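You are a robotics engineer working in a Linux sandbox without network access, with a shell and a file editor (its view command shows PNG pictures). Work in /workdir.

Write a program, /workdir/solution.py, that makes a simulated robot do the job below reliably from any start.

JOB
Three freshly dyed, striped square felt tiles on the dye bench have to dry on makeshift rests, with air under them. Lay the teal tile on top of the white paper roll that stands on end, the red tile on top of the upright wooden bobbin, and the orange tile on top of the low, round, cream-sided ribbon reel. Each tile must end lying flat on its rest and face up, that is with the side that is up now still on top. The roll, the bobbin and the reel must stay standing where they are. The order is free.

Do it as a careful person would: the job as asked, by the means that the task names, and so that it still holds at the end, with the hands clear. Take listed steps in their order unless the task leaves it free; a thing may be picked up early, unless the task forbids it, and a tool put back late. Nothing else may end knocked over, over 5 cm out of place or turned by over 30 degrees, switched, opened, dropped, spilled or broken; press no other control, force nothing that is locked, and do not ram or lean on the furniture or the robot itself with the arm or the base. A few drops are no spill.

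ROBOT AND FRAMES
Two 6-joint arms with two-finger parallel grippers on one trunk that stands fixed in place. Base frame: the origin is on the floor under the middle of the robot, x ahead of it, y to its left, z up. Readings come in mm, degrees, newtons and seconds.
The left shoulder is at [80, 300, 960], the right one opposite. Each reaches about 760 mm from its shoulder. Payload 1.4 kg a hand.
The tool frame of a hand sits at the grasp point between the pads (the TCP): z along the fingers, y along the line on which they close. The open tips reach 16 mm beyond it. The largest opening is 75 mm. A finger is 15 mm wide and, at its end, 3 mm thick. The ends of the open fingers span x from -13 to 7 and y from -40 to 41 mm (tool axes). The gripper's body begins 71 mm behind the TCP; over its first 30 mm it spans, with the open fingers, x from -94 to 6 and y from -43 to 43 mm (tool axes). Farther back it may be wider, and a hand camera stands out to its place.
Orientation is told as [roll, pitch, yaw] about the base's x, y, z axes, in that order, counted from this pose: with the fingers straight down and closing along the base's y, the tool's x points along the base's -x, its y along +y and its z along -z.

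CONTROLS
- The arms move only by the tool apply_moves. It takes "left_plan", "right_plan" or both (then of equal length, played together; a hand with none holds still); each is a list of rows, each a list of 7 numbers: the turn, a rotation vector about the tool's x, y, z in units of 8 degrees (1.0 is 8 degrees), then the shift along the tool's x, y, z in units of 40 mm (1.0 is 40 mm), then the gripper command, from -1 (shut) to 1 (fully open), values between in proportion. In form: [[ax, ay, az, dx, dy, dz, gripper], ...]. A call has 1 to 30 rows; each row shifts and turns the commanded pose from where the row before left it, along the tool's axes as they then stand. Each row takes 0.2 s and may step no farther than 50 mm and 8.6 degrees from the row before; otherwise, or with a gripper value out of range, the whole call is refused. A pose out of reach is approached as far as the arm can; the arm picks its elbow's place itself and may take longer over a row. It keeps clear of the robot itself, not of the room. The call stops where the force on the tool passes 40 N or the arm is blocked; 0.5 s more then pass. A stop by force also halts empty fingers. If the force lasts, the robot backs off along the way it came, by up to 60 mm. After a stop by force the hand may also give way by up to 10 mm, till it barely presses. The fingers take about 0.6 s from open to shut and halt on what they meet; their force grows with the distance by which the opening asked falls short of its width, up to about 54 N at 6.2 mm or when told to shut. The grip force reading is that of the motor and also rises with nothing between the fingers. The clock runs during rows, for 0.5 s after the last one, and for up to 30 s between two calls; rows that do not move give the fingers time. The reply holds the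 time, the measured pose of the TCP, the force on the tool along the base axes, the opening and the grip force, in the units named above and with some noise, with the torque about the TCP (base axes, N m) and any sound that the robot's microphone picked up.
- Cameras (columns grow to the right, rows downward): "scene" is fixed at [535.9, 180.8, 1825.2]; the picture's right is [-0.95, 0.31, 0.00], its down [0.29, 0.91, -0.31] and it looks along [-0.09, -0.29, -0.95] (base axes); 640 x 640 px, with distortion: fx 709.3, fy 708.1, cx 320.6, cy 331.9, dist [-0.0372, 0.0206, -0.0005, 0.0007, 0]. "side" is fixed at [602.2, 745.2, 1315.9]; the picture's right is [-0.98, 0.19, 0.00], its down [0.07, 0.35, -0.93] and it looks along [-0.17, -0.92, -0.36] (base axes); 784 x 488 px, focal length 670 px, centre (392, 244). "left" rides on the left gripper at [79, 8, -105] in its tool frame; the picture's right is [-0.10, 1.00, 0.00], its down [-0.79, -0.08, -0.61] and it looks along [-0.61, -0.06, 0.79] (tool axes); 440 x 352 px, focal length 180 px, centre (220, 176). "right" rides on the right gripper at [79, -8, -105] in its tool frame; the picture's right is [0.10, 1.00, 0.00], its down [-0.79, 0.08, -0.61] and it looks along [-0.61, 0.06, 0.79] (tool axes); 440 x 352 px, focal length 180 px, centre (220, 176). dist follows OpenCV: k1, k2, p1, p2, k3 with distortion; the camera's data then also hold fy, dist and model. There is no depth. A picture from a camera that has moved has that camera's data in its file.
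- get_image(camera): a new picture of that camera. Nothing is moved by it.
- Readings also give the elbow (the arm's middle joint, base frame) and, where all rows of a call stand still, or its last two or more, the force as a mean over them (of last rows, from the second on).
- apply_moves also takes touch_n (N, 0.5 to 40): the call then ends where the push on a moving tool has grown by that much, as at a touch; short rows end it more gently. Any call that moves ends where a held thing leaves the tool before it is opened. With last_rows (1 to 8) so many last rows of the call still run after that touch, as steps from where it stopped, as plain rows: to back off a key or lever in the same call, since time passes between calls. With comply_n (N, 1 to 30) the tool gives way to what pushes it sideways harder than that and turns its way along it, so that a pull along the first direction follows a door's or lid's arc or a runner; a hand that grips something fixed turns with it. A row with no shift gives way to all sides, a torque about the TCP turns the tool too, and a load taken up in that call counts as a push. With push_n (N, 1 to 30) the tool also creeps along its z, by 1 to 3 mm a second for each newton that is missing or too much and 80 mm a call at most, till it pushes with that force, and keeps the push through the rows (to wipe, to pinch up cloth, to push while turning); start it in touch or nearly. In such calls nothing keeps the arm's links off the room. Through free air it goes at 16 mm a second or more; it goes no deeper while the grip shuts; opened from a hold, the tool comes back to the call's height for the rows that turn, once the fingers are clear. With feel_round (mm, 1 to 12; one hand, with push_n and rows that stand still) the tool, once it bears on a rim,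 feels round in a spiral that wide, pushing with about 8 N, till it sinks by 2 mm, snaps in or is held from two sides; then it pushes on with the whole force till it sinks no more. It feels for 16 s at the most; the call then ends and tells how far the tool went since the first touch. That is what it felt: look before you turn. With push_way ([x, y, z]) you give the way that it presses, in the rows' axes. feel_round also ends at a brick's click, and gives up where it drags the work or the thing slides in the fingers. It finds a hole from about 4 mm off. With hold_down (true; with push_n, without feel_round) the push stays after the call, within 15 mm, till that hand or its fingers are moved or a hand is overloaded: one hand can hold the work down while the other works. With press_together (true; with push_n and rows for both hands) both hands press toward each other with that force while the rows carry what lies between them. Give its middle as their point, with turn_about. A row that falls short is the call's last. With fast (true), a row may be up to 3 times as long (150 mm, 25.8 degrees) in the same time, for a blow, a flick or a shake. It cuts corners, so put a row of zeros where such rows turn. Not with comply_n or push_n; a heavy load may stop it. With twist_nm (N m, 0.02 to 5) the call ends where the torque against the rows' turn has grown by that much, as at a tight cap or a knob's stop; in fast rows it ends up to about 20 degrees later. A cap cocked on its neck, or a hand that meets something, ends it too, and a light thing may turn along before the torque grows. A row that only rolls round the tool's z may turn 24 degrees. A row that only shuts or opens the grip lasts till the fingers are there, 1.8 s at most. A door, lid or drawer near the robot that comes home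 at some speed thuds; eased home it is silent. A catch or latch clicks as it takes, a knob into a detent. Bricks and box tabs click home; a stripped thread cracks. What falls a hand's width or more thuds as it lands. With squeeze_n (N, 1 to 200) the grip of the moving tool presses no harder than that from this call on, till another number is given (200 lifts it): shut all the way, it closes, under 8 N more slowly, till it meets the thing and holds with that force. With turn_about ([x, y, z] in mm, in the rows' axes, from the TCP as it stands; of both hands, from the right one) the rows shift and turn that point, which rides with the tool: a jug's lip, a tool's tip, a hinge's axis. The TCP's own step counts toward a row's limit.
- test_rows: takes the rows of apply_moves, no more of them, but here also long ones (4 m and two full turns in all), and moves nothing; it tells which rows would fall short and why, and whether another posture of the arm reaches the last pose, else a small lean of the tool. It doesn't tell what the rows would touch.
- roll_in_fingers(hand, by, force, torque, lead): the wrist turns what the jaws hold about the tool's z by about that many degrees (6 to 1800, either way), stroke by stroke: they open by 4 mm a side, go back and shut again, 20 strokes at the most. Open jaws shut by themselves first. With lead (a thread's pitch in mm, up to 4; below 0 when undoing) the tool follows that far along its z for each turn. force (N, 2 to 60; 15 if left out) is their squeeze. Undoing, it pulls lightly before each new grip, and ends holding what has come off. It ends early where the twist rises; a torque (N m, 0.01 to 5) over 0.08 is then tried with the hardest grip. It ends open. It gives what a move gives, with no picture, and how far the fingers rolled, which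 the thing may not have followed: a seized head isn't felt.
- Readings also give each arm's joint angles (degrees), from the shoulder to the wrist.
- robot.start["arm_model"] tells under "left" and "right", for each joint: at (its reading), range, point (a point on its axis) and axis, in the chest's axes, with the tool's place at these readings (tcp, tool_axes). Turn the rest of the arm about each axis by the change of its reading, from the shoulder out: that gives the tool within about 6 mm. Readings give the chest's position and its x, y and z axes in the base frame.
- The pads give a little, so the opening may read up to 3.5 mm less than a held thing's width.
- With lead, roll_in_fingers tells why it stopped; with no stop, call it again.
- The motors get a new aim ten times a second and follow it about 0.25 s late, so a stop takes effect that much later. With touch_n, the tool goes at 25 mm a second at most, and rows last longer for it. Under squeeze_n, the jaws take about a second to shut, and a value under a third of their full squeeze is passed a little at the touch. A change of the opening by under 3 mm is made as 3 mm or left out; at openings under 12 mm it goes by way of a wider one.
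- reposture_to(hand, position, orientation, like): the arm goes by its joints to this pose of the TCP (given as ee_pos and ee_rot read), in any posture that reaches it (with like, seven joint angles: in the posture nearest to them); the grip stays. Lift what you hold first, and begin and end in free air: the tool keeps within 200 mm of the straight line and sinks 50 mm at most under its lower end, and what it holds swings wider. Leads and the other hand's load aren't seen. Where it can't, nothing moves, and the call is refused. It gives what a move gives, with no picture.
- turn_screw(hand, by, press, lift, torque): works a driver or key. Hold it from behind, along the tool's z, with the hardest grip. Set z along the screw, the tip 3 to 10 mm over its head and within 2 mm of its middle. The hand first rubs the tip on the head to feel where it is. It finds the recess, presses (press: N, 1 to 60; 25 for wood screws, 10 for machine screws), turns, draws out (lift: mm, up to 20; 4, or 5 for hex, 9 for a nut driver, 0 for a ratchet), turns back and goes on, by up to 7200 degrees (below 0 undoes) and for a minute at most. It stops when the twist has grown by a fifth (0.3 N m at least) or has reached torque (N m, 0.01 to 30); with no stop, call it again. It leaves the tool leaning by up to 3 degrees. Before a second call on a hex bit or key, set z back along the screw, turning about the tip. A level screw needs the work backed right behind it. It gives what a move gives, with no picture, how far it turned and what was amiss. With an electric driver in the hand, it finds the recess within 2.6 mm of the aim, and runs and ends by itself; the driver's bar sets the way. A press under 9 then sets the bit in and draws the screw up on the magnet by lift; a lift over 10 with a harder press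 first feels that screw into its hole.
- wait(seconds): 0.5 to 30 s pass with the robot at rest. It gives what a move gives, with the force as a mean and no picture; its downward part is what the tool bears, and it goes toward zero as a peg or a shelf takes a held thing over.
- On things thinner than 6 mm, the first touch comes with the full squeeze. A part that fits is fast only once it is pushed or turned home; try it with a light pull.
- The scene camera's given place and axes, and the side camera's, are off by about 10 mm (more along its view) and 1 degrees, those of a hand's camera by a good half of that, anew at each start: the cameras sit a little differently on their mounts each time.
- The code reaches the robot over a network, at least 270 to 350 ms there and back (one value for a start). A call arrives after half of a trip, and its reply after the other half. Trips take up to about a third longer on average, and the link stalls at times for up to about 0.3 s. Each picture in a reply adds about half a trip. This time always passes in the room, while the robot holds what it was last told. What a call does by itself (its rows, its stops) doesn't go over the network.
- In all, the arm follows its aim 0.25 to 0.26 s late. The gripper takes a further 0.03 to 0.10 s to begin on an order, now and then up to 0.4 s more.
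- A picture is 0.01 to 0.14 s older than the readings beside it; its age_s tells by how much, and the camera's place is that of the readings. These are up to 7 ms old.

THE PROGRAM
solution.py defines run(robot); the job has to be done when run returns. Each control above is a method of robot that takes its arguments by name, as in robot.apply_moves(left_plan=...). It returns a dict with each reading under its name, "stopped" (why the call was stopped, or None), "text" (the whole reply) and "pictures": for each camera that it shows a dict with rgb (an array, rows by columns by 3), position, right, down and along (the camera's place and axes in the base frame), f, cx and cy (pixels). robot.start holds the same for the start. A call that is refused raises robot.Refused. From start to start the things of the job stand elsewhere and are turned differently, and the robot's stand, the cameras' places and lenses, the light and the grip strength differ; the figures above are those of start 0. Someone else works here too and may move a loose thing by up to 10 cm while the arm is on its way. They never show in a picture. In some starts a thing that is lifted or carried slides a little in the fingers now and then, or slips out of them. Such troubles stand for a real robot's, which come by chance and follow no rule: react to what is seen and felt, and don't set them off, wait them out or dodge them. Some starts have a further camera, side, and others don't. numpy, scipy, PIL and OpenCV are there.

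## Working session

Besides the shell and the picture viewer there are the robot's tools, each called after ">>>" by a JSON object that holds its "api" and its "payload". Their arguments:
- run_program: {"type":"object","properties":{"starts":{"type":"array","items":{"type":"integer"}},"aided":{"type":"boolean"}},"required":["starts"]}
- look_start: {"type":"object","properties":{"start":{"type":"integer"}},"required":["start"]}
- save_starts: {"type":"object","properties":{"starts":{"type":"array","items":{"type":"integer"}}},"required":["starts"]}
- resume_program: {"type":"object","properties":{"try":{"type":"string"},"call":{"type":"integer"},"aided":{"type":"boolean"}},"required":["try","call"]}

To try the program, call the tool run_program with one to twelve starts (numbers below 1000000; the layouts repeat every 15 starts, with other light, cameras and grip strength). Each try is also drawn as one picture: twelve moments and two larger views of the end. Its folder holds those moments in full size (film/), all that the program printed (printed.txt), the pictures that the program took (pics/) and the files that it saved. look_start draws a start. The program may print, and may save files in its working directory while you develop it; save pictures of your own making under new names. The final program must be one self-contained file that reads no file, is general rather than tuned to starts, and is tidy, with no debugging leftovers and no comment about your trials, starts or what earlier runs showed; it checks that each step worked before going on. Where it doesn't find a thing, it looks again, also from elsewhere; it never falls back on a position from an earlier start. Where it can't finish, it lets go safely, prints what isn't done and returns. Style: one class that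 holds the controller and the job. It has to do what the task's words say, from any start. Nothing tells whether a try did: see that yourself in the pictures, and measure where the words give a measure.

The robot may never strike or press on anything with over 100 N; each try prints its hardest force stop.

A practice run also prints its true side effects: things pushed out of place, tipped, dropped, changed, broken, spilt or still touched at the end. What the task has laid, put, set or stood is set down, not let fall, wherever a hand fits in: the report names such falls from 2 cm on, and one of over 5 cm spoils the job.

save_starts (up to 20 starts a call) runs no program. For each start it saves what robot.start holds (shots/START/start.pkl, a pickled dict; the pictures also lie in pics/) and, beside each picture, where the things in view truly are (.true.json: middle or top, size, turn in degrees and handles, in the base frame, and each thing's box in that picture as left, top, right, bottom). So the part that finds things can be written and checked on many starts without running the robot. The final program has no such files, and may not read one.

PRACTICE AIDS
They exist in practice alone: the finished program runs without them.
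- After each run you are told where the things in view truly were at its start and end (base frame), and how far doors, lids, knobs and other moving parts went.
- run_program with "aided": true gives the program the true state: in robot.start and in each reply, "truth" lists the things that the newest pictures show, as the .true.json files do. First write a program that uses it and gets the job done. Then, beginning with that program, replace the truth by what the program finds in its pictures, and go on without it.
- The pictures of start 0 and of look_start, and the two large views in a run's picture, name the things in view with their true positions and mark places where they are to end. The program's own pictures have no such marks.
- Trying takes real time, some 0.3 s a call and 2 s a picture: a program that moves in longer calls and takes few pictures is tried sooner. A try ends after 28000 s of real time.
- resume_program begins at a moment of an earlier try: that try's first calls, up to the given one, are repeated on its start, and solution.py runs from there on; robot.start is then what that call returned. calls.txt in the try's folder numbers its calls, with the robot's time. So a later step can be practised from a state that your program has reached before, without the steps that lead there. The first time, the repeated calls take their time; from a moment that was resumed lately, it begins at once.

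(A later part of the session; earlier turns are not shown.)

>>> {"api": "run_program", "payload": {"starts": [8,10,11,12,13,14,18,21], "aided": true}}

```text
start 8: the program ran to its end; ended at 331 s after 156 calls; force stops 0; side effects: none; picture: runs/015_start8/film.png
truly, at the start (base frame, mm): felted coaster middle [439.0, -290.0, 883.0], turned -71.0 degrees; spare till roll middle [633.0, -178.0, 905.0], turned -108.0 degrees; felted coaster middle [479.0, -73.0, 883.0], turned 51.0 degrees; wooden bobbin middle [596.0, -25.0, 915.0], turned 178.0 degrees; felted coaster middle [392.0, 259.0, 883.0], turned -179.0 degrees; ribbon reel middle [641.0, 102.0, 893.0], turned 45.0 degrees; sponge middle [420.0, -550.0, 896.0]; wool skein middle [410.0, 450.0, 900.0], turned 90.0 degrees; wool skein middle [475.0, 450.0, 900.0], turned 90.0 degrees; indigo vat start key middle [556.0, 275.0, 929.0], slid to -0.0 (shut 0.0, open 6.0); dye bench undyed drawer middle [530.0, 300.0, 743.0], slid to 0.0 (shut 0.0, open 328.0); indigo vat power switch middle [555.0, 470.0, 929.0], turned to -12.0 degrees (shut -12.0, open 12.0); dye bench indigo drawer middle [530.0, 300.0, 618.0], slid to 0.0 (shut 0.0, open 328.0); drying cabinet door middle [537.0, -425.0, 1093.0], turned to 0.0 degrees (shut 0.0, open 105.0); indigo vat middle [670.0, 370.0, 965.0], turned -90.0 degrees; indigo vat lid middle [699.0, 370.0, 1057.0], turned to -0.0 degrees (shut 0.0, open 95.0)
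truly, at the end (base frame, mm): felted coaster middle [631.0, -181.0, 933.0], turned -3.0 degrees; spare till roll middle [633.0, -178.0, 905.0], turned -108.0 degrees; felted coaster middle [597.0, -24.0, 953.0], turned 86.0 degrees; wooden bobbin middle [596.0, -25.0, 915.0], turned 178.0 degrees; felted coaster middle [644.0, 104.0, 909.0], turned 128.0 degrees; ribbon reel middle [641.0, 102.0, 893.0], turned 45.0 degrees; wool skein middle [410.0, 450.0, 900.0], turned 90.0 degrees; wool skein middle [475.0, 450.0, 900.0], turned 90.0 degrees; sponge middle [420.0, -550.0, 896.0]; drying cabinet door middle [537.0, -425.0, 1093.0], turned to 0.0 degrees (shut 0.0, open 105.0); indigo vat start key middle [556.0, 275.0, 929.0], slid to -0.0 (shut 0.0, open 6.0); indigo vat power switch middle [555.0, 470.0, 929.0], turned to -12.0 degrees (shut -12.0, open 12.0); dye bench undyed drawer middle [530.0, 300.0, 743.0], slid to 0.0 (shut 0.0, open 328.0)
truly, parts that move: indigo vat start key slides from 0 (shut) to 6 (open) mm: -0 at the start, -0 to -0 on the way, -0 at the end; dye bench undyed drawer slides from 0 (shut) to 328 (open) mm: 0 at the start, 0 to 0 on the way, 0 at the end; indigo vat power switch turns from -12 (shut) to 12 (open) degrees: -12 at the start, -12 to -12 on the way, -12 at the end; dye bench indigo drawer slides from 0 (shut) to 328 (open) mm: 0 at the start, 0 to 0 on the way, 0 at the end; drying cabinet door turns from 0 (shut) to 105 (open) degrees: 0 at the start, 0 to 0 on the way, 0 at the end; indigo vat lid turns from 0 (shut) to 95 (open) degrees: -0 at the start, -0 to -0 on the way, -0 at the end; drying cabinet power switch turns from -12 (shut) to 12 (open) degrees: -12 at the start, -12 to -12 on the way, -12 at the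 end; drying cabinet start key slides from 0 (shut) to 6 (open) mm: -0 at the start, -0 to -0 on the way, -0 at the end

start 10: the program ran to its end; ended at 327 s after 162 calls; force stops 0; side effects: none; picture: runs/015_start10/film.png
truly, at the start (base frame, mm): felted coaster middle [434.0, -134.0, 883.0], turned -22.0 degrees; spare till roll middle [575.0, -120.0, 905.0], turned 90.0 degrees; felted coaster middle [450.0, 9.0, 883.0], turned 2.0 degrees; wooden bobbin middle [590.0, -5.0, 915.0], turned 44.0 degrees; felted coaster middle [393.0, 241.0, 883.0], turned 52.0 degrees; ribbon reel middle [599.0, 187.0, 893.0], turned -176.0 degrees; wool skein middle [410.0, 500.0, 900.0], turned 90.0 degrees; sponge middle [420.0, -500.0, 896.0]; indigo vat start key middle [556.0, 325.0, 929.0], slid to -0.0 (shut 0.0, open 6.0); wool skein middle [475.0, 500.0, 900.0], turned 90.0 degrees; dye bench undyed drawer middle [530.0, 350.0, 743.0], slid to 0.0 (shut 0.0, open 328.0); drying cabinet door middle [537.0, -375.0, 1093.0], turned to 0.0 degrees (shut 0.0, open 105.0); indigo vat power switch middle [555.0, 520.0, 929.0], turned to -12.0 degrees (shut -12.0, open 12.0); dye bench indigo drawer middle [530.0, 350.0, 618.0], slid to 0.0 (shut 0.0, open 328.0); indigo vat middle [670.0, 420.0, 965.0], turned -90.0 degrees; indigo vat lid middle [699.0, 420.0, 1057.0], turned to -0.0 degrees (shut 0.0, open 95.0)
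truly, at the end (base frame, mm): felted coaster middle [575.0, -120.0, 933.0], turned 15.0 degrees; spare till roll middle [575.0, -120.0, 905.0], turned 90.0 degrees; felted coaster middle [590.0, -4.0, 953.0], turned -30.0 degrees; wooden bobbin middle [590.0, -5.0, 915.0], turned 44.0 degrees; felted coaster middle [598.0, 187.0, 909.0], turned 17.0 degrees; ribbon reel middle [599.0, 187.0, 893.0], turned -176.0 degrees; wool skein middle [410.0, 500.0, 900.0], turned 90.0 degrees; sponge middle [420.0, -500.0, 896.0]; wool skein middle [475.0, 500.0, 900.0], turned 90.0 degrees; drying cabinet door middle [537.0, -375.0, 1093.0], turned to 0.0 degrees (shut 0.0, open 105.0); indigo vat start key middle [556.0, 325.0, 929.0], slid to -0.0 (shut 0.0, open 6.0); indigo vat power switch middle [555.0, 520.0, 929.0], turned to -12.0 degrees (shut -12.0, open 12.0); dye bench undyed drawer middle [530.0, 350.0, 743.0], slid to 0.0 (shut 0.0, open 328.0); drying cabinet start key middle [546.0, -580.0, 1080.0], slid to -0.0 (shut 0.0, open 6.0)
truly, parts that move: indigo vat start key slides from 0 (shut) to 6 (open) mm: -0 at the start, -0 to -0 on the way, -0 at the end; dye bench undyed drawer slides from 0 (shut) to 328 (open) mm: 0 at the start, 0 to 0 on the way, 0 at the end; drying cabinet door turns from 0 (shut) to 105 (open) degrees: 0 at the start, 0 to 0 on the way, 0 at the end; indigo vat power switch turns from -12 (shut) to 12 (open) degrees: -12 at the start, -12 to -12 on the way, -12 at the end; dye bench indigo drawer slides from 0 (shut) to 328 (open) mm: 0 at the start, 0 to 0 on the way, 0 at the end; indigo vat lid turns from 0 (shut) to 95 (open) degrees: -0 at the start, -0 to -0 on the way, -0 at the end; drying cabinet start key slides from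 0 (shut) to 6 (open) mm: -0 at the start, -0 to -0 on the way, -0 at the end; drying cabinet power switch turns from -12 (shut) to 12 (open) degrees: -12 at the start, -12 to -12 on the way, -12 at the end

start 11: the program ran to its end; ended at 317 s after 155 calls; force stops 0; side effects: none; picture: runs/015_start11/film.png
truly, at the start (base frame, mm): felted coaster middle [416.0, -280.0, 883.0], turned 15.0 degrees; spare till roll middle [569.0, -176.0, 905.0], turned -145.0 degrees; felted coaster middle [389.0, -30.0, 883.0], turned 100.0 degrees; wooden bobbin middle [588.0, -57.0, 915.0], turned 179.0 degrees; felted coaster middle [373.0, 160.0, 883.0], turned 91.0 degrees; ribbon reel middle [629.0, 127.0, 893.0], turned 149.0 degrees; sponge middle [420.0, -550.0, 896.0]; wool skein middle [410.0, 450.0, 900.0], turned 90.0 degrees; wool skein middle [475.0, 450.0, 900.0], turned 90.0 degrees; indigo vat start key middle [556.0, 275.0, 929.0], slid to -0.0 (shut 0.0, open 6.0); dye bench undyed drawer middle [530.0, 300.0, 743.0], slid to 0.0 (shut 0.0, open 328.0); indigo vat power switch middle [555.0, 470.0, 929.0], turned to -12.0 degrees (shut -12.0, open 12.0); drying cabinet door middle [537.0, -425.0, 1093.0], turned to 0.0 degrees (shut 0.0, open 105.0); dye bench indigo drawer middle [530.0, 300.0, 618.0], slid to 0.0 (shut 0.0, open 328.0); indigo vat middle [670.0, 370.0, 965.0], turned -90.0 degrees; indigo vat lid middle [699.0, 370.0, 1057.0], turned to -0.0 degrees (shut 0.0, open 95.0)
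truly, at the end (base frame, mm): felted coaster middle [569.0, -176.0, 933.0], turned 83.0 degrees; spare till roll middle [569.0, -176.0, 905.0], turned -146.0 degrees; felted coaster middle [588.0, -56.0, 953.0], turned 102.0 degrees; wooden bobbin middle [588.0, -57.0, 915.0], turned 179.0 degrees; felted coaster middle [631.0, 127.0, 909.0], turned 140.0 degrees; ribbon reel middle [629.0, 127.0, 893.0], turned 149.0 degrees; wool skein middle [410.0, 450.0, 900.0], turned 90.0 degrees; wool skein middle [475.0, 450.0, 900.0], turned 90.0 degrees; sponge middle [420.0, -550.0, 896.0]; drying cabinet door middle [537.0, -425.0, 1093.0], turned to 0.0 degrees (shut 0.0, open 105.0); indigo vat start key middle [556.0, 275.0, 929.0], slid to -0.0 (shut 0.0, open 6.0); indigo vat power switch middle [555.0, 470.0, 929.0], turned to -12.0 degrees (shut -12.0, open 12.0)
truly, parts that move: indigo vat start key slides from 0 (shut) to 6 (open) mm: -0 at the start, -0 to -0 on the way, -0 at the end; dye bench undyed drawer slides from 0 (shut) to 328 (open) mm: 0 at the start, 0 to 0 on the way, 0 at the end; indigo vat power switch turns from -12 (shut) to 12 (open) degrees: -12 at the start, -12 to -12 on the way, -12 at the end; drying cabinet door turns from 0 (shut) to 105 (open) degrees: 0 at the start, 0 to 0 on the way, 0 at the end; dye bench indigo drawer slides from 0 (shut) to 328 (open) mm: 0 at the start, 0 to 0 on the way, 0 at the end; indigo vat lid turns from 0 (shut) to 95 (open) degrees: -0 at the start, -0 to -0 on the way, -0 at the end; drying cabinet start key slides from 0 (shut) to 6 (open) mm: -0 at the start, -0 to -0 on the way, -0 at the end; drying cabinet power switch turns from -12 (shut) to 12 (open) degrees: -12 at the start, -12 to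 -12 on the way, -12 at the end

start 12: the program ran to its end; ended at 307 s after 150 calls; force stops 0; side effects: none; picture: runs/015_start12/film.png
truly, at the start (base frame, mm): felted coaster middle [468.0, -229.0, 883.0], turned 54.0 degrees; spare till roll middle [626.0, -122.0, 905.0], turned -160.0 degrees; felted coaster middle [446.0, -35.0, 883.0], turned 178.0 degrees; wooden bobbin middle [640.0, 23.0, 915.0], turned 137.0 degrees; felted coaster middle [460.0, 248.0, 883.0], turned -93.0 degrees; ribbon reel middle [657.0, 220.0, 893.0], turned 101.0 degrees; wool skein middle [460.0, 500.0, 900.0], turned 90.0 degrees; sponge middle [470.0, -500.0, 896.0]; wool skein middle [525.0, 500.0, 900.0], turned 90.0 degrees; indigo vat start key middle [606.0, 325.0, 929.0], slid to -0.0 (shut 0.0, open 6.0); dye bench undyed drawer middle [580.0, 350.0, 743.0], slid to 0.0 (shut 0.0, open 328.0); drying cabinet door middle [587.0, -375.0, 1093.0], turned to 0.0 degrees (shut 0.0, open 105.0); indigo vat power switch middle [605.0, 520.0, 929.0], turned to -12.0 degrees (shut -12.0, open 12.0); dye bench indigo drawer middle [580.0, 350.0, 618.0], slid to 0.0 (shut 0.0, open 328.0); indigo vat middle [720.0, 420.0, 965.0], turned -90.0 degrees
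truly, at the end (base frame, mm): felted coaster middle [625.0, -123.0, 933.0], turned 98.0 degrees; spare till roll middle [626.0, -122.0, 905.0], turned -160.0 degrees; felted coaster middle [639.0, 23.0, 953.0], turned -178.0 degrees; wooden bobbin middle [640.0, 23.0, 915.0], turned 138.0 degrees; felted coaster middle [656.0, 216.0, 909.0], turned -91.0 degrees; ribbon reel middle [657.0, 220.0, 893.0], turned 101.0 degrees; wool skein middle [460.0, 500.0, 900.0], turned 90.0 degrees; sponge middle [470.0, -500.0, 896.0]; wool skein middle [525.0, 500.0, 900.0], turned 90.0 degrees; drying cabinet door middle [587.0, -375.0, 1093.0], turned to 0.0 degrees (shut 0.0, open 105.0); indigo vat start key middle [606.0, 325.0, 929.0], slid to -0.0 (shut 0.0, open 6.0)
truly, parts that move: indigo vat start key slides from 0 (shut) to 6 (open) mm: -0 at the start, -0 to -0 on the way, -0 at the end; dye bench undyed drawer slides from 0 (shut) to 328 (open) mm: 0 at the start, 0 to 0 on the way, 0 at the end; drying cabinet door turns from 0 (shut) to 105 (open) degrees: 0 at the start, 0 to 0 on the way, 0 at the end; indigo vat power switch turns from -12 (shut) to 12 (open) degrees: -12 at the start, -12 to -12 on the way, -12 at the end; dye bench indigo drawer slides from 0 (shut) to 328 (open) mm: 0 at the start, 0 to 0 on the way, 0 at the end; indigo vat lid turns from 0 (shut) to 95 (open) degrees: -0 at the start, -0 to -0 on the way, -0 at the end; drying cabinet start key slides from 0 (shut) to 6 (open) mm: -0 at the start, -0 to -0 on the way, -0 at the end; drying cabinet power switch turns from -12 (shut) to 12 (open) degrees: -12 at the start, -12 to -12 on the way, -12 at the end

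start 13: the program ran to its end; ended at 335 s after 156 calls; force stops 0; side effects: none; picture: runs/015_start13/film.png
truly, at the start (base frame, mm): felted coaster middle [427.0, -244.0, 883.0], turned -92.0 degrees; spare till roll middle [617.0, -147.0, 905.0], turned -39.0 degrees; felted coaster middle [493.0, -56.0, 883.0], turned -130.0 degrees; wooden bobbin middle [690.0, -155.0, 915.0], turned -96.0 degrees; felted coaster middle [471.0, 224.0, 883.0], turned -6.0 degrees; ribbon reel middle [686.0, 67.0, 893.0], turned 146.0 degrees; wool skein middle [460.0, 450.0, 900.0], turned 90.0 degrees; wool skein middle [525.0, 450.0, 900.0], turned 90.0 degrees; sponge middle [470.0, -550.0, 896.0]; indigo vat start key middle [606.0, 275.0, 929.0], slid to -0.0 (shut 0.0, open 6.0); dye bench undyed drawer middle [580.0, 300.0, 743.0], slid to 0.0 (shut 0.0, open 328.0); indigo vat power switch middle [605.0, 470.0, 929.0], turned to -12.0 degrees (shut -12.0, open 12.0); drying cabinet door middle [587.0, -425.0, 1093.0], turned to 0.0 degrees (shut 0.0, open 105.0); dye bench indigo drawer middle [580.0, 300.0, 618.0], slid to 0.0 (shut 0.0, open 328.0); indigo vat middle [720.0, 370.0, 965.0], turned -90.0 degrees
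truly, at the end (base frame, mm): felted coaster middle [607.0, -144.0, 933.0], turned -97.0 degrees; spare till roll middle [617.0, -147.0, 905.0], turned -39.0 degrees; felted coaster middle [692.0, -155.0, 953.0], turned 144.0 degrees; wooden bobbin middle [690.0, -155.0, 915.0], turned -96.0 degrees; felted coaster middle [687.0, 68.0, 909.0], turned -76.0 degrees; ribbon reel middle [686.0, 67.0, 893.0], turned 146.0 degrees; wool skein middle [460.0, 450.0, 900.0], turned 90.0 degrees; sponge middle [470.0, -550.0, 896.0]; wool skein middle [525.0, 450.0, 900.0], turned 90.0 degrees; drying cabinet door middle [587.0, -425.0, 1093.0], turned to 0.0 degrees (shut 0.0, open 105.0); indigo vat start key middle [606.0, 275.0, 929.0], slid to -0.0 (shut 0.0, open 6.0)
truly, parts that move: indigo vat start key slides from 0 (shut) to 6 (open) mm: -0 at the start, -0 to -0 on the way, -0 at the end; dye bench undyed drawer slides from 0 (shut) to 328 (open) mm: 0 at the start, 0 to 0 on the way, 0 at the end; indigo vat power switch turns from -12 (shut) to 12 (open) degrees: -12 at the start, -12 to -12 on the way, -12 at the end; drying cabinet door turns from 0 (shut) to 105 (open) degrees: 0 at the start, 0 to 0 on the way, 0 at the end; dye bench indigo drawer slides from 0 (shut) to 328 (open) mm: 0 at the start, 0 to 0 on the way, 0 at the end; indigo vat lid turns from 0 (shut) to 95 (open) degrees: -0 at the start, -0 to -0 on the way, -0 at the end; dye bench cochineal drawer slides from 0 (shut) to 328 (open) mm: 0 at the start, 0 to 0 on the way, 0 at the end; drying cabinet start key slides from 0 (shut) to 6 (open) mm: -0 at the start, -0 to -0 on the way, -0 at the end

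start 14: the program ran to its end; ended at 323 s after 158 calls; force stops 0; side effects: none; picture: runs/015_start14/film.png
truly, at the start (base frame, mm): felted coaster middle [483.0, -322.0, 883.0], turned -34.0 degrees; spare till roll middle [667.0, -83.0, 905.0], turned 117.0 degrees; felted coaster middle [442.0, 39.0, 883.0], turned -170.0 degrees; wooden bobbin middle [591.0, 37.0, 915.0], turned -56.0 degrees; felted coaster middle [455.0, 254.0, 883.0], turned 62.0 degrees; ribbon reel middle [675.0, 175.0, 893.0], turned 80.0 degrees; wool skein middle [460.0, 500.0, 900.0], turned 90.0 degrees; sponge middle [470.0, -500.0, 896.0]; wool skein middle [525.0, 500.0, 900.0], turned 90.0 degrees; indigo vat start key middle [606.0, 325.0, 929.0], slid to -0.0 (shut 0.0, open 6.0); dye bench undyed drawer middle [580.0, 350.0, 743.0], slid to 0.0 (shut 0.0, open 328.0); drying cabinet door middle [587.0, -375.0, 1093.0], turned to 0.0 degrees (shut 0.0, open 105.0); indigo vat power switch middle [605.0, 520.0, 929.0], turned to -12.0 degrees (shut -12.0, open 12.0); dye bench indigo drawer middle [580.0, 350.0, 618.0], slid to 0.0 (shut 0.0, open 328.0); indigo vat middle [720.0, 420.0, 965.0], turned -90.0 degrees
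truly, at the end (base frame, mm): felted coaster middle [665.0, -83.0, 933.0], turned -65.0 degrees; spare till roll middle [667.0, -83.0, 905.0], turned 117.0 degrees; felted coaster middle [590.0, 37.0, 953.0], turned -156.0 degrees; wooden bobbin middle [591.0, 37.0, 915.0], turned -56.0 degrees; felted coaster middle [673.0, 174.0, 909.0], turned 15.0 degrees; ribbon reel middle [675.0, 175.0, 893.0], turned 80.0 degrees; wool skein middle [460.0, 500.0, 900.0], turned 90.0 degrees; sponge middle [470.0, -500.0, 896.0]; wool skein middle [525.0, 500.0, 900.0], turned 90.0 degrees; drying cabinet door middle [587.0, -375.0, 1093.0], turned to 0.0 degrees (shut 0.0, open 105.0); indigo vat start key middle [606.0, 325.0, 929.0], slid to -0.0 (shut 0.0, open 6.0)
truly, parts that move: indigo vat start key slides from 0 (shut) to 6 (open) mm: -0 at the start, -0 to -0 on the way, -0 at the end; dye bench undyed drawer slides from 0 (shut) to 328 (open) mm: 0 at the start, 0 to 0 on the way, 0 at the end; drying cabinet door turns from 0 (shut) to 105 (open) degrees: 0 at the start, 0 to 0 on the way, 0 at the end; indigo vat power switch turns from -12 (shut) to 12 (open) degrees: -12 at the start, -12 to -12 on the way, -12 at the end; dye bench indigo drawer slides from 0 (shut) to 328 (open) mm: 0 at the start, 0 to 0 on the way, 0 at the end; indigo vat lid turns from 0 (shut) to 95 (open) degrees: -0 at the start, -0 to -0 on the way, -0 at the end; drying cabinet start key slides from 0 (shut) to 6 (open) mm: -0 at the start, -0 to -0 on the way, -0 at the end; drying cabinet power switch turns from -12 (shut) to 12 (open) degrees: -12 at the start, -12 to -12 on the way, -12 at the end

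start 18: the program ran to its end; ended at 348 s after 165 calls; force stops 0; side effects: none; picture: runs/015_start18/film.png
truly, at the start (base frame, mm): felted coaster middle [472.0, -304.0, 883.0], turned 57.0 degrees; spare till roll middle [685.0, -118.0, 905.0], turned -164.0 degrees; felted coaster middle [476.0, -36.0, 883.0], turned -145.0 degrees; wooden bobbin middle [589.0, -162.0, 915.0], turned -22.0 degrees; felted coaster middle [460.0, 248.0, 883.0], turned -131.0 degrees; ribbon reel middle [635.0, 76.0, 893.0], turned 12.0 degrees; wool skein middle [460.0, 450.0, 900.0], turned 90.0 degrees; wool skein middle [525.0, 450.0, 900.0], turned 90.0 degrees; sponge middle [470.0, -550.0, 896.0]; indigo vat start key middle [606.0, 275.0, 929.0], slid to -0.0 (shut 0.0, open 6.0); dye bench undyed drawer middle [580.0, 300.0, 743.0], slid to 0.0 (shut 0.0, open 328.0); indigo vat power switch middle [605.0, 470.0, 929.0], turned to -12.0 degrees (shut -12.0, open 12.0); drying cabinet door middle [587.0, -425.0, 1093.0], turned to 0.0 degrees (shut 0.0, open 105.0); dye bench indigo drawer middle [580.0, 300.0, 618.0], slid to 0.0 (shut 0.0, open 328.0); indigo vat middle [720.0, 370.0, 965.0], turned -90.0 degrees
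truly, at the end (base frame, mm): felted coaster middle [683.0, -118.0, 933.0], turned 26.0 degrees; spare till roll middle [685.0, -118.0, 905.0], turned -164.0 degrees; felted coaster middle [589.0, -160.0, 953.0], turned -169.0 degrees; wooden bobbin middle [589.0, -162.0, 915.0], turned -22.0 degrees; felted coaster middle [632.0, 74.0, 909.0], turned -126.0 degrees; ribbon reel middle [635.0, 76.0, 893.0], turned 12.0 degrees; wool skein middle [460.0, 450.0, 900.0], turned 90.0 degrees; sponge middle [470.0, -550.0, 896.0]; wool skein middle [525.0, 450.0, 900.0], turned 90.0 degrees; drying cabinet door middle [587.0, -425.0, 1093.0], turned to 0.0 degrees (shut 0.0, open 105.0); indigo vat start key middle [606.0, 275.0, 929.0], slid to -0.0 (shut 0.0, open 6.0); indigo vat power switch middle [605.0, 470.0, 929.0], turned to -12.0 degrees (shut -12.0, open 12.0)
truly, parts that move: indigo vat start key slides from 0 (shut) to 6 (open) mm: -0 at the start, -0 to -0 on the way, -0 at the end; dye bench undyed drawer slides from 0 (shut) to 328 (open) mm: 0 at the start, 0 to 0 on the way, 0 at the end; indigo vat power switch turns from -12 (shut) to 12 (open) degrees: -12 at the start, -12 to -12 on the way, -12 at the end; drying cabinet door turns from 0 (shut) to 105 (open) degrees: 0 at the start, 0 to 0 on the way, 0 at the end; dye bench indigo drawer slides from 0 (shut) to 328 (open) mm: 0 at the start, 0 to 0 on the way, 0 at the end; indigo vat lid turns from 0 (shut) to 95 (open) degrees: -0 at the start, -0 to -0 on the way, -0 at the end; dye bench cochineal drawer slides from 0 (shut) to 328 (open) mm: 0 at the start, 0 to 0 on the way, 0 at the end; drying cabinet start key slides from 0 (shut) to 6 (open) mm: -0 at the start, -0 to -0 on the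 way, -0 at the end
The teal tile: the right arm stopped: stopped in row 11 (right hand): the arm was blocked (forearm on something outside); the commanded pose is now the measured one.

start 21: the program ran to its end; ended at 352 s after 162 calls; force stops 0; side effects: none; picture: runs/015_start21/film.png
truly, at the start (base frame, mm): felted coaster middle [450.0, -312.0, 883.0], turned -104.0 degrees; spare till roll middle [674.0, -224.0, 905.0], turned -80.0 degrees; felted coaster middle [534.0, -137.0, 883.0], turned 115.0 degrees; wooden bobbin middle [592.0, -260.0, 915.0], turned 178.0 degrees; felted coaster middle [473.0, 157.0, 883.0], turned -173.0 degrees; ribbon reel middle [706.0, -20.0, 893.0], turned -15.0 degrees; wool skein middle [460.0, 350.0, 900.0], turned 90.0 degrees; sponge middle [470.0, -650.0, 896.0]; wool skein middle [525.0, 350.0, 900.0], turned 90.0 degrees; dye bench undyed drawer middle [580.0, 200.0, 743.0], slid to 0.0 (shut 0.0, open 328.0); indigo vat start key middle [606.0, 175.0, 929.0], slid to -0.0 (shut 0.0, open 6.0); drying cabinet door middle [587.0, -525.0, 1093.0], turned to 0.0 degrees (shut 0.0, open 105.0); dye bench indigo drawer middle [580.0, 200.0, 618.0], slid to 0.0 (shut 0.0, open 328.0); indigo vat middle [720.0, 270.0, 965.0], turned -90.0 degrees
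truly, at the end (base frame, mm): felted coaster middle [676.0, -224.0, 933.0], turned -156.0 degrees; spare till roll middle [674.0, -224.0, 905.0], turned -80.0 degrees; felted coaster middle [590.0, -262.0, 953.0], turned 109.0 degrees; wooden bobbin middle [592.0, -260.0, 915.0], turned 178.0 degrees; felted coaster middle [705.0, -19.0, 909.0], turned 106.0 degrees; ribbon reel middle [706.0, -20.0, 893.0], turned -15.0 degrees; wool skein middle [460.0, 350.0, 900.0], turned 90.0 degrees; wool skein middle [525.0, 350.0, 900.0], turned 90.0 degrees; sponge middle [470.0, -650.0, 896.0]
truly, parts that move: dye bench undyed drawer slides from 0 (shut) to 328 (open) mm: 0 at the start, 0 to 0 on the way, 0 at the end; indigo vat start key slides from 0 (shut) to 6 (open) mm: -0 at the start, -0 to -0 on the way, -0 at the end; drying cabinet door turns from 0 (shut) to 105 (open) degrees: 0 at the start, 0 to 0 on the way, 0 at the end; dye bench indigo drawer slides from 0 (shut) to 328 (open) mm: 0 at the start, 0 to 0 on the way, 0 at the end; indigo vat lid turns from 0 (shut) to 95 (open) degrees: -0 at the start, -0 to -0 on the way, -0 at the end; indigo vat power switch turns from -12 (shut) to 12 (open) degrees: -12 at the start, -12 to -12 on the way, -12 at the end; dye bench cochineal drawer slides from 0 (shut) to 328 (open) mm: 0 at the start, 0 to 0 on the way, 0 at the end
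```

```bash
cd /workdir && cat mk.sh && wc -l src/*.py && cat src/p1_head.py
```

```text
cd /workdir; cat src/p1_head.py src/p2_see.py src/p3_move.py src/p4_job.py > core.py; cat core.py src/dev.py > devsol.py
if [ "$1" = final ]; then cp core.py solution.py; else cp devsol.py solution.py; fi
   66 src/dev.py
  361 src/p1_head.py
  340 src/p2_see.py
  158 src/p3_move.py
  375 src/p4_job.py
 1300 total
"""Lays three felt tiles on their drying rests.

A tile is wider than the gripper opens. So it is drawn with the fingertips until it overhangs the
bench, pinched by its faces, carried over, and tipped down flat on its rest. One Kalman filter,
fed with outlines from the scene and hand cameras, tracks the things together with the errors of
the cameras and arms. Lengths are in mm, angles in degrees, and poses are 4 x 4 matrices.
"""
import itertools
from collections import defaultdict
from contextlib import suppress
from typing import NamedTuple

import cv2
import numpy as np
from numpy.linalg import inv, norm
from scipy import ndimage
from scipy.spatial.transform import Rotation

X, Y, Z = range(3)
SIDE = {"left": 1.0, "right": -1.0}

# The lowest rest comes first, since a tile may reach over its lower neighbour.
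REST_OF = {"orange": "reel", "teal": "roll", "red": "bobbin"}
RADIUS = {"reel": 42.0, "roll": 24.0, "bobbin": 23.5}
HEIGHT = {"reel": 26.0, "roll": 50.0, "bobbin": 70.0}
FLANGE = {"reel": 2.0, "roll": 50.0, "bobbin": 0.5}  # how far down the top's colour goes
THINGS = [*REST_OF, *RADIUS]
HALF, THICK = 55.0, 6.0  # a tile's half width and its thickness
BENCH = 880.0
LYING = BENCH + THICK / 2
ANYHOW = [20, 20, 15, 10, 10, 10]  # the spread in the estimate of a tile that has fallen

LIMITS = np.array([[-148, 173], [-88, 118], [26, 175], [-88, 88], [2, 178], [-118, 118]], float)
FRICTION = np.array([0.2, 0.55, 0.48, 0.38, 0.3, 0.28])  # first guess of how far joints trail
STIFFNESS = np.array([1400, 1400, 1400, 175, 175, 175])  # N mm a degree
PARKED = np.array([-20.0, -25.0, 122.0, 78.0, 90.0, 0.0])
DOWN = np.diag([-1.0, 1.0, -1.0, 1.0])
# The outline of a fully open finger as the hand's camera sees it, in the tool frame.
FINGER = np.array([[6.5, 48.5, -20], [6.5, 43, -2], [6.5, 40, 15], [6.5, 37.5, 15],
                   [-9, 37.5, 15], [-13, 37.5, 2], [-24, 37.5, -12]])
WIDE, LOOSE, SHUT = 75.0, 16.0, 0.0  # openings of the fingers
PRESS, PULL = 5.0, 2.6  # newtons with which the fingertips press on a tile and draw it along
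HOPELESS = 90.0  # a plan that costs more runs into something
BACK_OFF = 55.0
HOVER = 40.0
GRIPS = tuple(itertools.product(SIDE, (1, -1)))  # a hand, and which of its fingers is up
PINCH_RANGES = {"ahead": (25, 70), "beside": (-50, 50), "pinch_heading": (-85, 85), "pinch_tilt": (2, 45),
                "gape": (26, 56), "run_up": (35, 60)}
LAY_RANGES = {"lay_heading": (-90, 90), "lay_tilt": (2, 30), "off_x": (-11, 11), "off_y": (-11, 11),
              "release": (18, 46), "veer": (-50, 50)}

SEARCH_STEP = 2.5
SEARCH = np.mgrid[-275:275:SEARCH_STEP, -500:500:SEARCH_STEP, 0:1][..., 0].transpose(1, 2, 0)
SEARCH_X = 545.0  # the search is centred this far ahead of the robot
MAP_ORIGIN, MAP_STEP, MAP_SHAPE = np.array([200, -700, BENCH]), np.array([5, 5, 10]), (140, 280, 46)


class Handover(NamedTuple):
    """The poses for tipping a tile up into slanted fingers, or down out of them."""
    tipped: np.ndarray  # the tool, with the tile tipped and in line with the fingers
    around: np.ndarray  # the tool, with the resting tile between the open fingers
    clear: np.ndarray  # the tool, drawn off the tile
    tile: np.ndarray  # the resting tile


class Setback(Exception):
    """A step has not worked."""


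# ---------------------------------------------------------------------------------- geometry
# These functions take single values or arrays of them.

def shift(x, y, z):
    pose = np.tile(np.eye(4), np.broadcast(x, y, z).shape + (1, 1))
    pose[..., X, 3], pose[..., Y, 3], pose[..., Z, 3] = x, y, z
    return pose


def spin(axis, angle):
    pose = np.tile(np.eye(4), np.shape(angle) + (1, 1))
    i, j = (axis + 1) % 3, (axis + 2) % 3
    pose[..., i, i] = pose[..., j, j] = cos(angle)
    pose[..., j, i], pose[..., i, j] = sin(angle), -sin(angle)
    return pose


def cos(angle):
    return np.cos(np.radians(angle))


def sin(angle):
    return np.sin(np.radians(angle))


def placed(values):
    """The pose for x, y, z, roll, pitch and yaw."""
    x, y, z, roll, pitch, yaw = np.moveaxis(np.asarray(values, float), -1, 0)
    return shift(x, y, z) @ spin(Z, yaw) @ spin(Y, pitch) @ spin(X, roll)


def values_of(pose):
    return np.r_[pose[:3, 3], Rotation.from_matrix(pose[:3, :3]).as_euler("xyz", degrees=True)]


def turn_of(pose):
    return np.degrees(Rotation.from_matrix(pose[..., :3, :3]).as_rotvec())


def apply(pose, points):
    return points @ np.swapaxes(pose[..., :3, :3], -1, -2) + pose[..., None, :3, 3]


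def apart(one, other):
    return norm(one[..., :3, 3] - other[..., :3, 3], axis=-1)


def corner_gap(*beyond):
    """Signed distance to a block, from how far a point lies beyond each of its faces."""
    outside, inside = 0.0, -np.inf
    for part in beyond:
        outside, inside = outside + np.maximum(part, 0) ** 2, np.maximum(inside, part)
    return np.sqrt(outside) + np.minimum(inside, 0)


def tile_gap(pose, points):
    x, y, z = np.moveaxis(abs(apply(inv(pose).astype(points.dtype), points)), -1, 0)
    return corner_gap(x - HALF, y - HALF, z - THICK / 2)


def corners(name, depths=FLANGE):
    """Corners of a thing's convex shape, about a tile's middle or the middle of a rest's top."""
    if name in REST_OF:
        return np.array(list(itertools.product((-HALF, HALF), (-HALF, HALF), (-THICK / 3, THICK / 3))))
    return np.array([[RADIUS[name] * cos(angle), RADIUS[name] * sin(angle), z]
                     for z in (0, -depths[name]) for angle in np.arange(0, 360, 7.5)])


def tile_points():
    """Points along a tile's lower rim and across its underside."""
    rim = [(along, end) for along in np.linspace(-HALF, HALF, 8) for end in (-HALF, HALF)]
    flat = {*rim, *(point[::-1] for point in rim), *itertools.product((-20, 20), repeat=2)}
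    return np.array([[x, y, -THICK / 2] for x, y in sorted(flat)])


# --------------------------------------------------------------------------------------- arm

def links(hand, joints):
    """Poses of the elbow, the forearm's end, the wrist and the tool."""
    side, q = SIDE[hand], np.moveaxis(joints, -1, 0)
    shoulder = shift(60, 300 * side, 960) @ spin(Z, -side * q[0]) @ shift(20, 0, 0) @ spin(Y, q[1])
    elbow = shoulder @ shift(0, 0, 264) @ spin(Y, q[2])
    forearm = elbow @ shift(-60, 0, 245) @ spin(Y, q[3])
    wrist = forearm @ shift(0, 0, 73.9) @ spin(X, side * (90 - q[4]))
    return elbow, forearm, wrist, wrist @ spin(Z, -side * q[5]) @ shift(44, 0, 166.4)


def solve_arm(hand, tool):
    """Joint angles for a tool pose. Out of reach, the elbow comes out beyond its limit."""
    side, upper, lower = SIDE[hand], 264.0, np.hypot(245, 60)
    wrist = shift(-60, -300 * side, -960) @ tool @ shift(-44, 0, -166.4)
    azimuth = np.arctan2(wrist[..., Y, 3], wrist[..., X, 3])
    wrist = spin(Z, -np.degrees(azimuth)) @ wrist
    pitch = np.arctan2(wrist[..., X, Z], wrist[..., Z, Z]) % (2 * np.pi)
    rest = spin(Y, -np.degrees(pitch)) @ wrist
    out, up = wrist[..., X, 3] - 20 - 73.9 * np.sin(pitch), wrist[..., Z, 3] - 73.9 * np.cos(pitch)
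    stretch = (out ** 2 + up ** 2 - upper ** 2 - lower ** 2) / (2 * upper * lower)
    bend = np.arccos(np.clip(stretch, -1, 1)) - np.maximum(stretch - 1, 0)
    lift = np.arctan2(out, up) - np.arctan2(lower * np.sin(bend), upper + lower * np.cos(bend))
    elbow = bend + np.arctan2(60, 245)
    yaw = np.pi / 2 + side * np.arctan2(rest[..., Y, Z], rest[..., Z, Z])
    roll = side * np.arctan2(rest[..., X, Y], rest[..., X, X])
    return np.degrees(np.stack([-side * azimuth, lift, elbow, pitch - lift - elbow, yaw, roll], -1))


def reachable(joints):
    """The nearest joint angles that can be ordered. The elbow has some reserve beyond its planned limit."""
    return np.clip(joints, LIMITS[:, 0] + [1, 1, -8, 1, 1, 1], LIMITS[:, 1] - 1)


def sweep(hand, stops):
    """Postures on the way through these stops, and how far the tool has gone at each."""
    path = np.concatenate([stops[:1]] + [np.linspace(a, b, 14)[1:] for a, b in zip(stops, stops[1:])])
    marks = apply(links(hand, path)[-1], np.array([[0, 0, 60], [200, 0, -100], [0, 200, -100]]))
    return path, np.cumsum(norm(np.diff(marks, axis=0, prepend=marks[:1]), axis=-1).max(-1), axis=0)


def hand_points(opening):
    """Points on the fingers, the gripper's body and its camera, in the tool frame."""
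    sections = [(16, 3, (7, -12)), (2, 7, (7, -16)), (-12, 12, (7, -25)), (-33, 18, (7, -22, -50)),
                (-50, 25, (7, -27, -61, -95))]  # z, thickness, x
    fingers = np.array([[x, side * y, z] for z, thickness, xs in sections for x in xs
                        for y in (0.1, thickness) for side in (-1, 1)])
    body = [[x, y, z] for x in (6, -27, -61, -94) for y in (-44, 44) for z in (-70, -92)]
    body += [[x, y, -75] for x in (6, -96) for y in (-15, 15)] + [[-96, 0, -112]]
    body += [[-44 + 31 * cos(a), 31 * sin(a), -125] for a in range(0, 360, 60)]
    body += [[x, y, z] for x, z in ((35, -126), (82, -108), (100, -128)) for y in (-19, 19)]
    spread = np.multiply.outer(np.asarray(opening) / 2, np.sign(fingers) * [0, 1, 0])
    return np.concatenate([fingers + spread, np.broadcast_to(body, spread.shape[:-2] + (len(body), 3))], -2)


def grip_axes(up):
    """From the tool frame to one with x along the fingers and z through the upper finger."""
    return np.array([[0, up, 0, 0], [0, 0, up, 0], [1, 0, 0, 0], [0, 0, 0, 1]], float)


def tip_of(tool):
    return (tool @ shift(-3, 0, 16))[..., :3, 3]


def pointing(hand, x, y, z, lean, roll):
    """The tool pose with the fingertips at a point, leaning outward from the arm's foot."""
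    azimuth = np.degrees(np.arctan2(y - 300 * SIDE[hand], x - 60))
    return shift(x, y, z) @ spin(Z, azimuth) @ spin(Y, -lean) @ spin(Z, roll) @ DOWN @ shift(3, 0, -16)


def tipping(tile, plan, tilt, pivot, back_off, veer):
    """The poses for tipping a tile about a line that lies `pivot` beyond its middle."""
    facing = tile @ spin(Z, -plan["turn"])
    grasp = shift(-plan["ahead"], -plan["beside"], 0)
    hinge, slant, to_tool = shift(pivot, 0, -THICK / 2), spin(Y, tilt), grip_axes(plan["up"]).T
    back = shift(-back_off * cos(veer), -back_off * sin(veer), 0)
    return Handover(tipped=facing @ hinge @ slant @ inv(hinge) @ grasp @ to_tool,
                    around=facing @ grasp @ slant @ to_tool, clear=facing @ back @ grasp @ slant @ to_tool, tile=tile)


# ---------------------------------------------------------------------------------- planning

def crowding(gap):
    """The cost of a small clearance."""
    return 10 * (np.exp(-np.maximum(gap, 0) / 5) - np.minimum(gap, 0))


def strain(joints):
    """The cost of joints near their limits."""
    room = np.minimum(joints - LIMITS[:, 0], LIMITS[:, 1] - joints)
    return crowding(3 * (room - 2)).sum(-1)


def minimise(cost, ranges, rng, rounds=30, size=120):
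    """Differential evolution. `ranges` maps names to (low, high); gives the cost and the values."""
    low, high = np.array(list(ranges.values()), float).T
    crowd = rng.uniform(low, high, (5 * size, len(low)))
    costs = cost(dict(zip(ranges, crowd.T)))
    for _ in range(rounds):
        best = np.argsort(costs)[:size // 3]
        a, b, c = crowd[rng.choice(best, (3, size))]
        young = a + rng.uniform(0.3, 1, (size, 1)) * (b - c) * (rng.random(a.shape) < 0.6)
        young = np.clip(young, low, high)
        crowd, costs = np.r_[crowd[best], young], np.r_[costs[best], cost(dict(zip(ranges, young.T)))]
    return costs.min(), dict(zip(ranges, crowd[costs.argmin()]))


# ---------------------------------------------------------------------------------- pictures

def project(shot, points):
    """Pixels of points given in the camera's frame; those behind it land outside the picture."""
    depth = np.maximum(points[..., Z], 1e-3)
    x, y = np.clip(points[..., X] / depth, -30, 30), np.clip(points[..., Y] / depth, -30, 30)
    if shot.get("dist") is not None:
        k1, k2, p1, p2, k3 = shot["dist"]
        r = np.minimum(x * x + y * y, 1)
        gain = 1 + r * (k1 + r * (k2 + r * k3))
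        x, y = (x * gain + 2 * p1 * x * y + p2 * (r + 2 * x * x),
                y * gain + 2 * p2 * x * y + p1 * (r + 2 * y * y))
    return np.stack([shot["f"] * x + shot["cx"], shot.get("fy", shot["f"]) * y + shot["cy"]], -1)


def sample(image, pixels):
    return cv2.remap(image, pixels.astype(np.float32), None, cv2.INTER_LINEAR)


def given_pose(picture):
    pose = shift(*picture["position"])
    axes = np.column_stack([picture[axis] for axis in ("right", "down", "along")])
    pose[:3, :3] = Rotation.from_matrix(axes).as_matrix()
    return pose


def colour_masks(picture):
    """Where each thing's colour shows. The bench's wood serves as the white balance."""
    image = cv2.GaussianBlur(picture["rgb"].astype(np.float32), (0, 0), 0.7) + 1
    patch = np.mgrid[390:800:6, -350:350:6, BENCH:BENCH + 1][..., 0].transpose(1, 2, 0)
    r, g, b = sample(image, project(picture, apply(inv(given_pose(picture)), patch))).reshape(-1, 3).T
    wooden = (g > 0.52 * r) & (g < 0.78 * r) & (b > 0.2 * r) & (b < 0.52 * r) & (r > 50)
    r, g, b = (r[wooden], g[wooden], b[wooden]) if wooden.sum() > 30 else (150, 96, 54)
    green = np.log(image[..., 1] / image[..., 0] / np.median(g / r))
    blue = np.log(image[..., 2] / image[..., 0] / np.median(b / r))
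    light = image.max(2) / np.median(r)
    shade = np.clip(1 / light - 1, 0, 4)  # shadows take on the colour of the wood around them
    lit_green, lit_blue = green + 0.08 * shade, blue + 0.25 * shade
    pale = (lit_green > 0.18) & (green < 0.6) & (lit_blue > 0.35) & (blue < 1.2)
    wood = (lit_green > -0.16) & (lit_green < 0.18) & (abs(blue - 3 * green + 0.05) < 0.33) & (light > 0.2)
    masks = {"teal": (green > 0.7) & (abs(blue - green - 0.6) < 0.35),
             "red": (green < -0.6) & (blue > green),
             "orange": (lit_green < -0.17) & (lit_blue < -0.35) & (blue < green - 0.15),
             "roll": pale & (light > 0.6), "reel": pale & (light > 0.6), "bobbin": wood & (lit_green > 0),
             "wood": wood, "pale": pale, "seen": light > 0, "shine": np.log(image[..., 1]) + lit_green}
    return {name: mask.astype(np.float32) for name, mask in masks.items()}


def boundary(shot, name, inner, outer):
    """How well pairs of pixels straddle a thing's outline, from 0 to 1."""
    step = 1 - sample(shot[name], outer)
    if name not in REST_OF:
        brighter = sample(shot["shine"], inner) - sample(shot["shine"], outer)
        brighter = np.clip(brighter / 0.2, 0, 1)
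        step = brighter if name == "bobbin" else np.maximum(step, 0.7 * brighter)
    return sample(shot[name], inner) * step * sample(shot["seen"], outer)


def trace(shot, name, pixels, normals, reach):
    """Seeks an outline along the normals of its expected pixels; gives where, and which were found."""
    def along(steps):
        return pixels[:, None] + steps[:, None] * normals[:, None]

    steps = np.arange(-reach, reach + 1.0)
    score = np.mean([boundary(shot, name, along(steps - d), along(steps + d)) for d in (1, 2, 3)], 0)
    best = (score - 0.2 * abs(steps) / reach).argmax(1)
    found = score[np.arange(len(best)), best] > 0.6
    pixels = pixels + steps[best, None] * normals
    colours = sample(shot["rgb"], along(np.arange(-2.75, 3, 0.5))).astype(float)
    colours -= colours[:, -2:].mean(1, keepdims=True)
    contrast = colours[:, :2].mean(1, keepdims=True)
    share = np.clip((colours * contrast).sum(2) / ((contrast ** 2).sum(2) + 1e-6), 0, 1)
    return pixels + (share.sum(1, keepdims=True) / 2 - 3) * normals, found


def finger_shift(shots, outline):
    """How far a finger shows from its expected outline: its edges stay put while the ground changes."""
    lengths = np.r_[0, np.cumsum(norm(np.diff(outline, axis=0), axis=1))]
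    pixels = np.stack([np.interp(np.arange(0, lengths[-1], 1.5), lengths, axis) for axis in outline.T], 1)
    normals = np.gradient(pixels, axis=0)[:, ::-1] * [1, -1] / 1.5
    shifts = np.mgrid[-18:18.1:0.5, -18:18.1:0.5].reshape(2, -1, 1).transpose(1, 2, 0)
    score = 0
    for shot in shots:
        image = np.log(shot["rgb"].astype(np.float32) + 20)
        contrast = sample(image, shifts + pixels + normals) - sample(image, shifts + pixels - normals)
        score = score + np.sqrt(norm(contrast, axis=2)).mean(1)
    return shifts[score.argmax(), 0]


def disc_score(shot, name, plane):
    """How well a rest's top fits at each cell of the search grid, and how much wood shows there."""
    def ring(radius, count):
        angles = np.arange(count) * 360 / count
        cells = np.round(np.c_[cos(angles), sin(angles)] * radius / SEARCH_STEP).astype(int)
        return [np.roll(plane, -cell, (0, 1)) for cell in cells]

    face, inner, outer = ring(0.4 * RADIUS[name], 4), ring(RADIUS[name] - 4, 18), ring(RADIUS[name] + 4, 18)
    rim = np.mean([boundary(shot, name, *pair) for pair in zip(inner, outer)], 0)
    return (rim * np.mean([sample(shot[name], pixels) for pixels in face], 0),
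            np.mean([sample(shot["wood"], pixels) for pixels in face + inner[::3]], 0))


def square(yaw):
    """A tile's footprint on the search grid, summing to one."""
    x, y = np.mgrid[-32:33, -32:33] * SEARCH_STEP
    inside = np.maximum(abs(x * cos(yaw) + y * sin(yaw)), abs(y * cos(yaw) - x * sin(yaw))) < HALF
    return (inside / inside.sum()).astype(np.float32)
```

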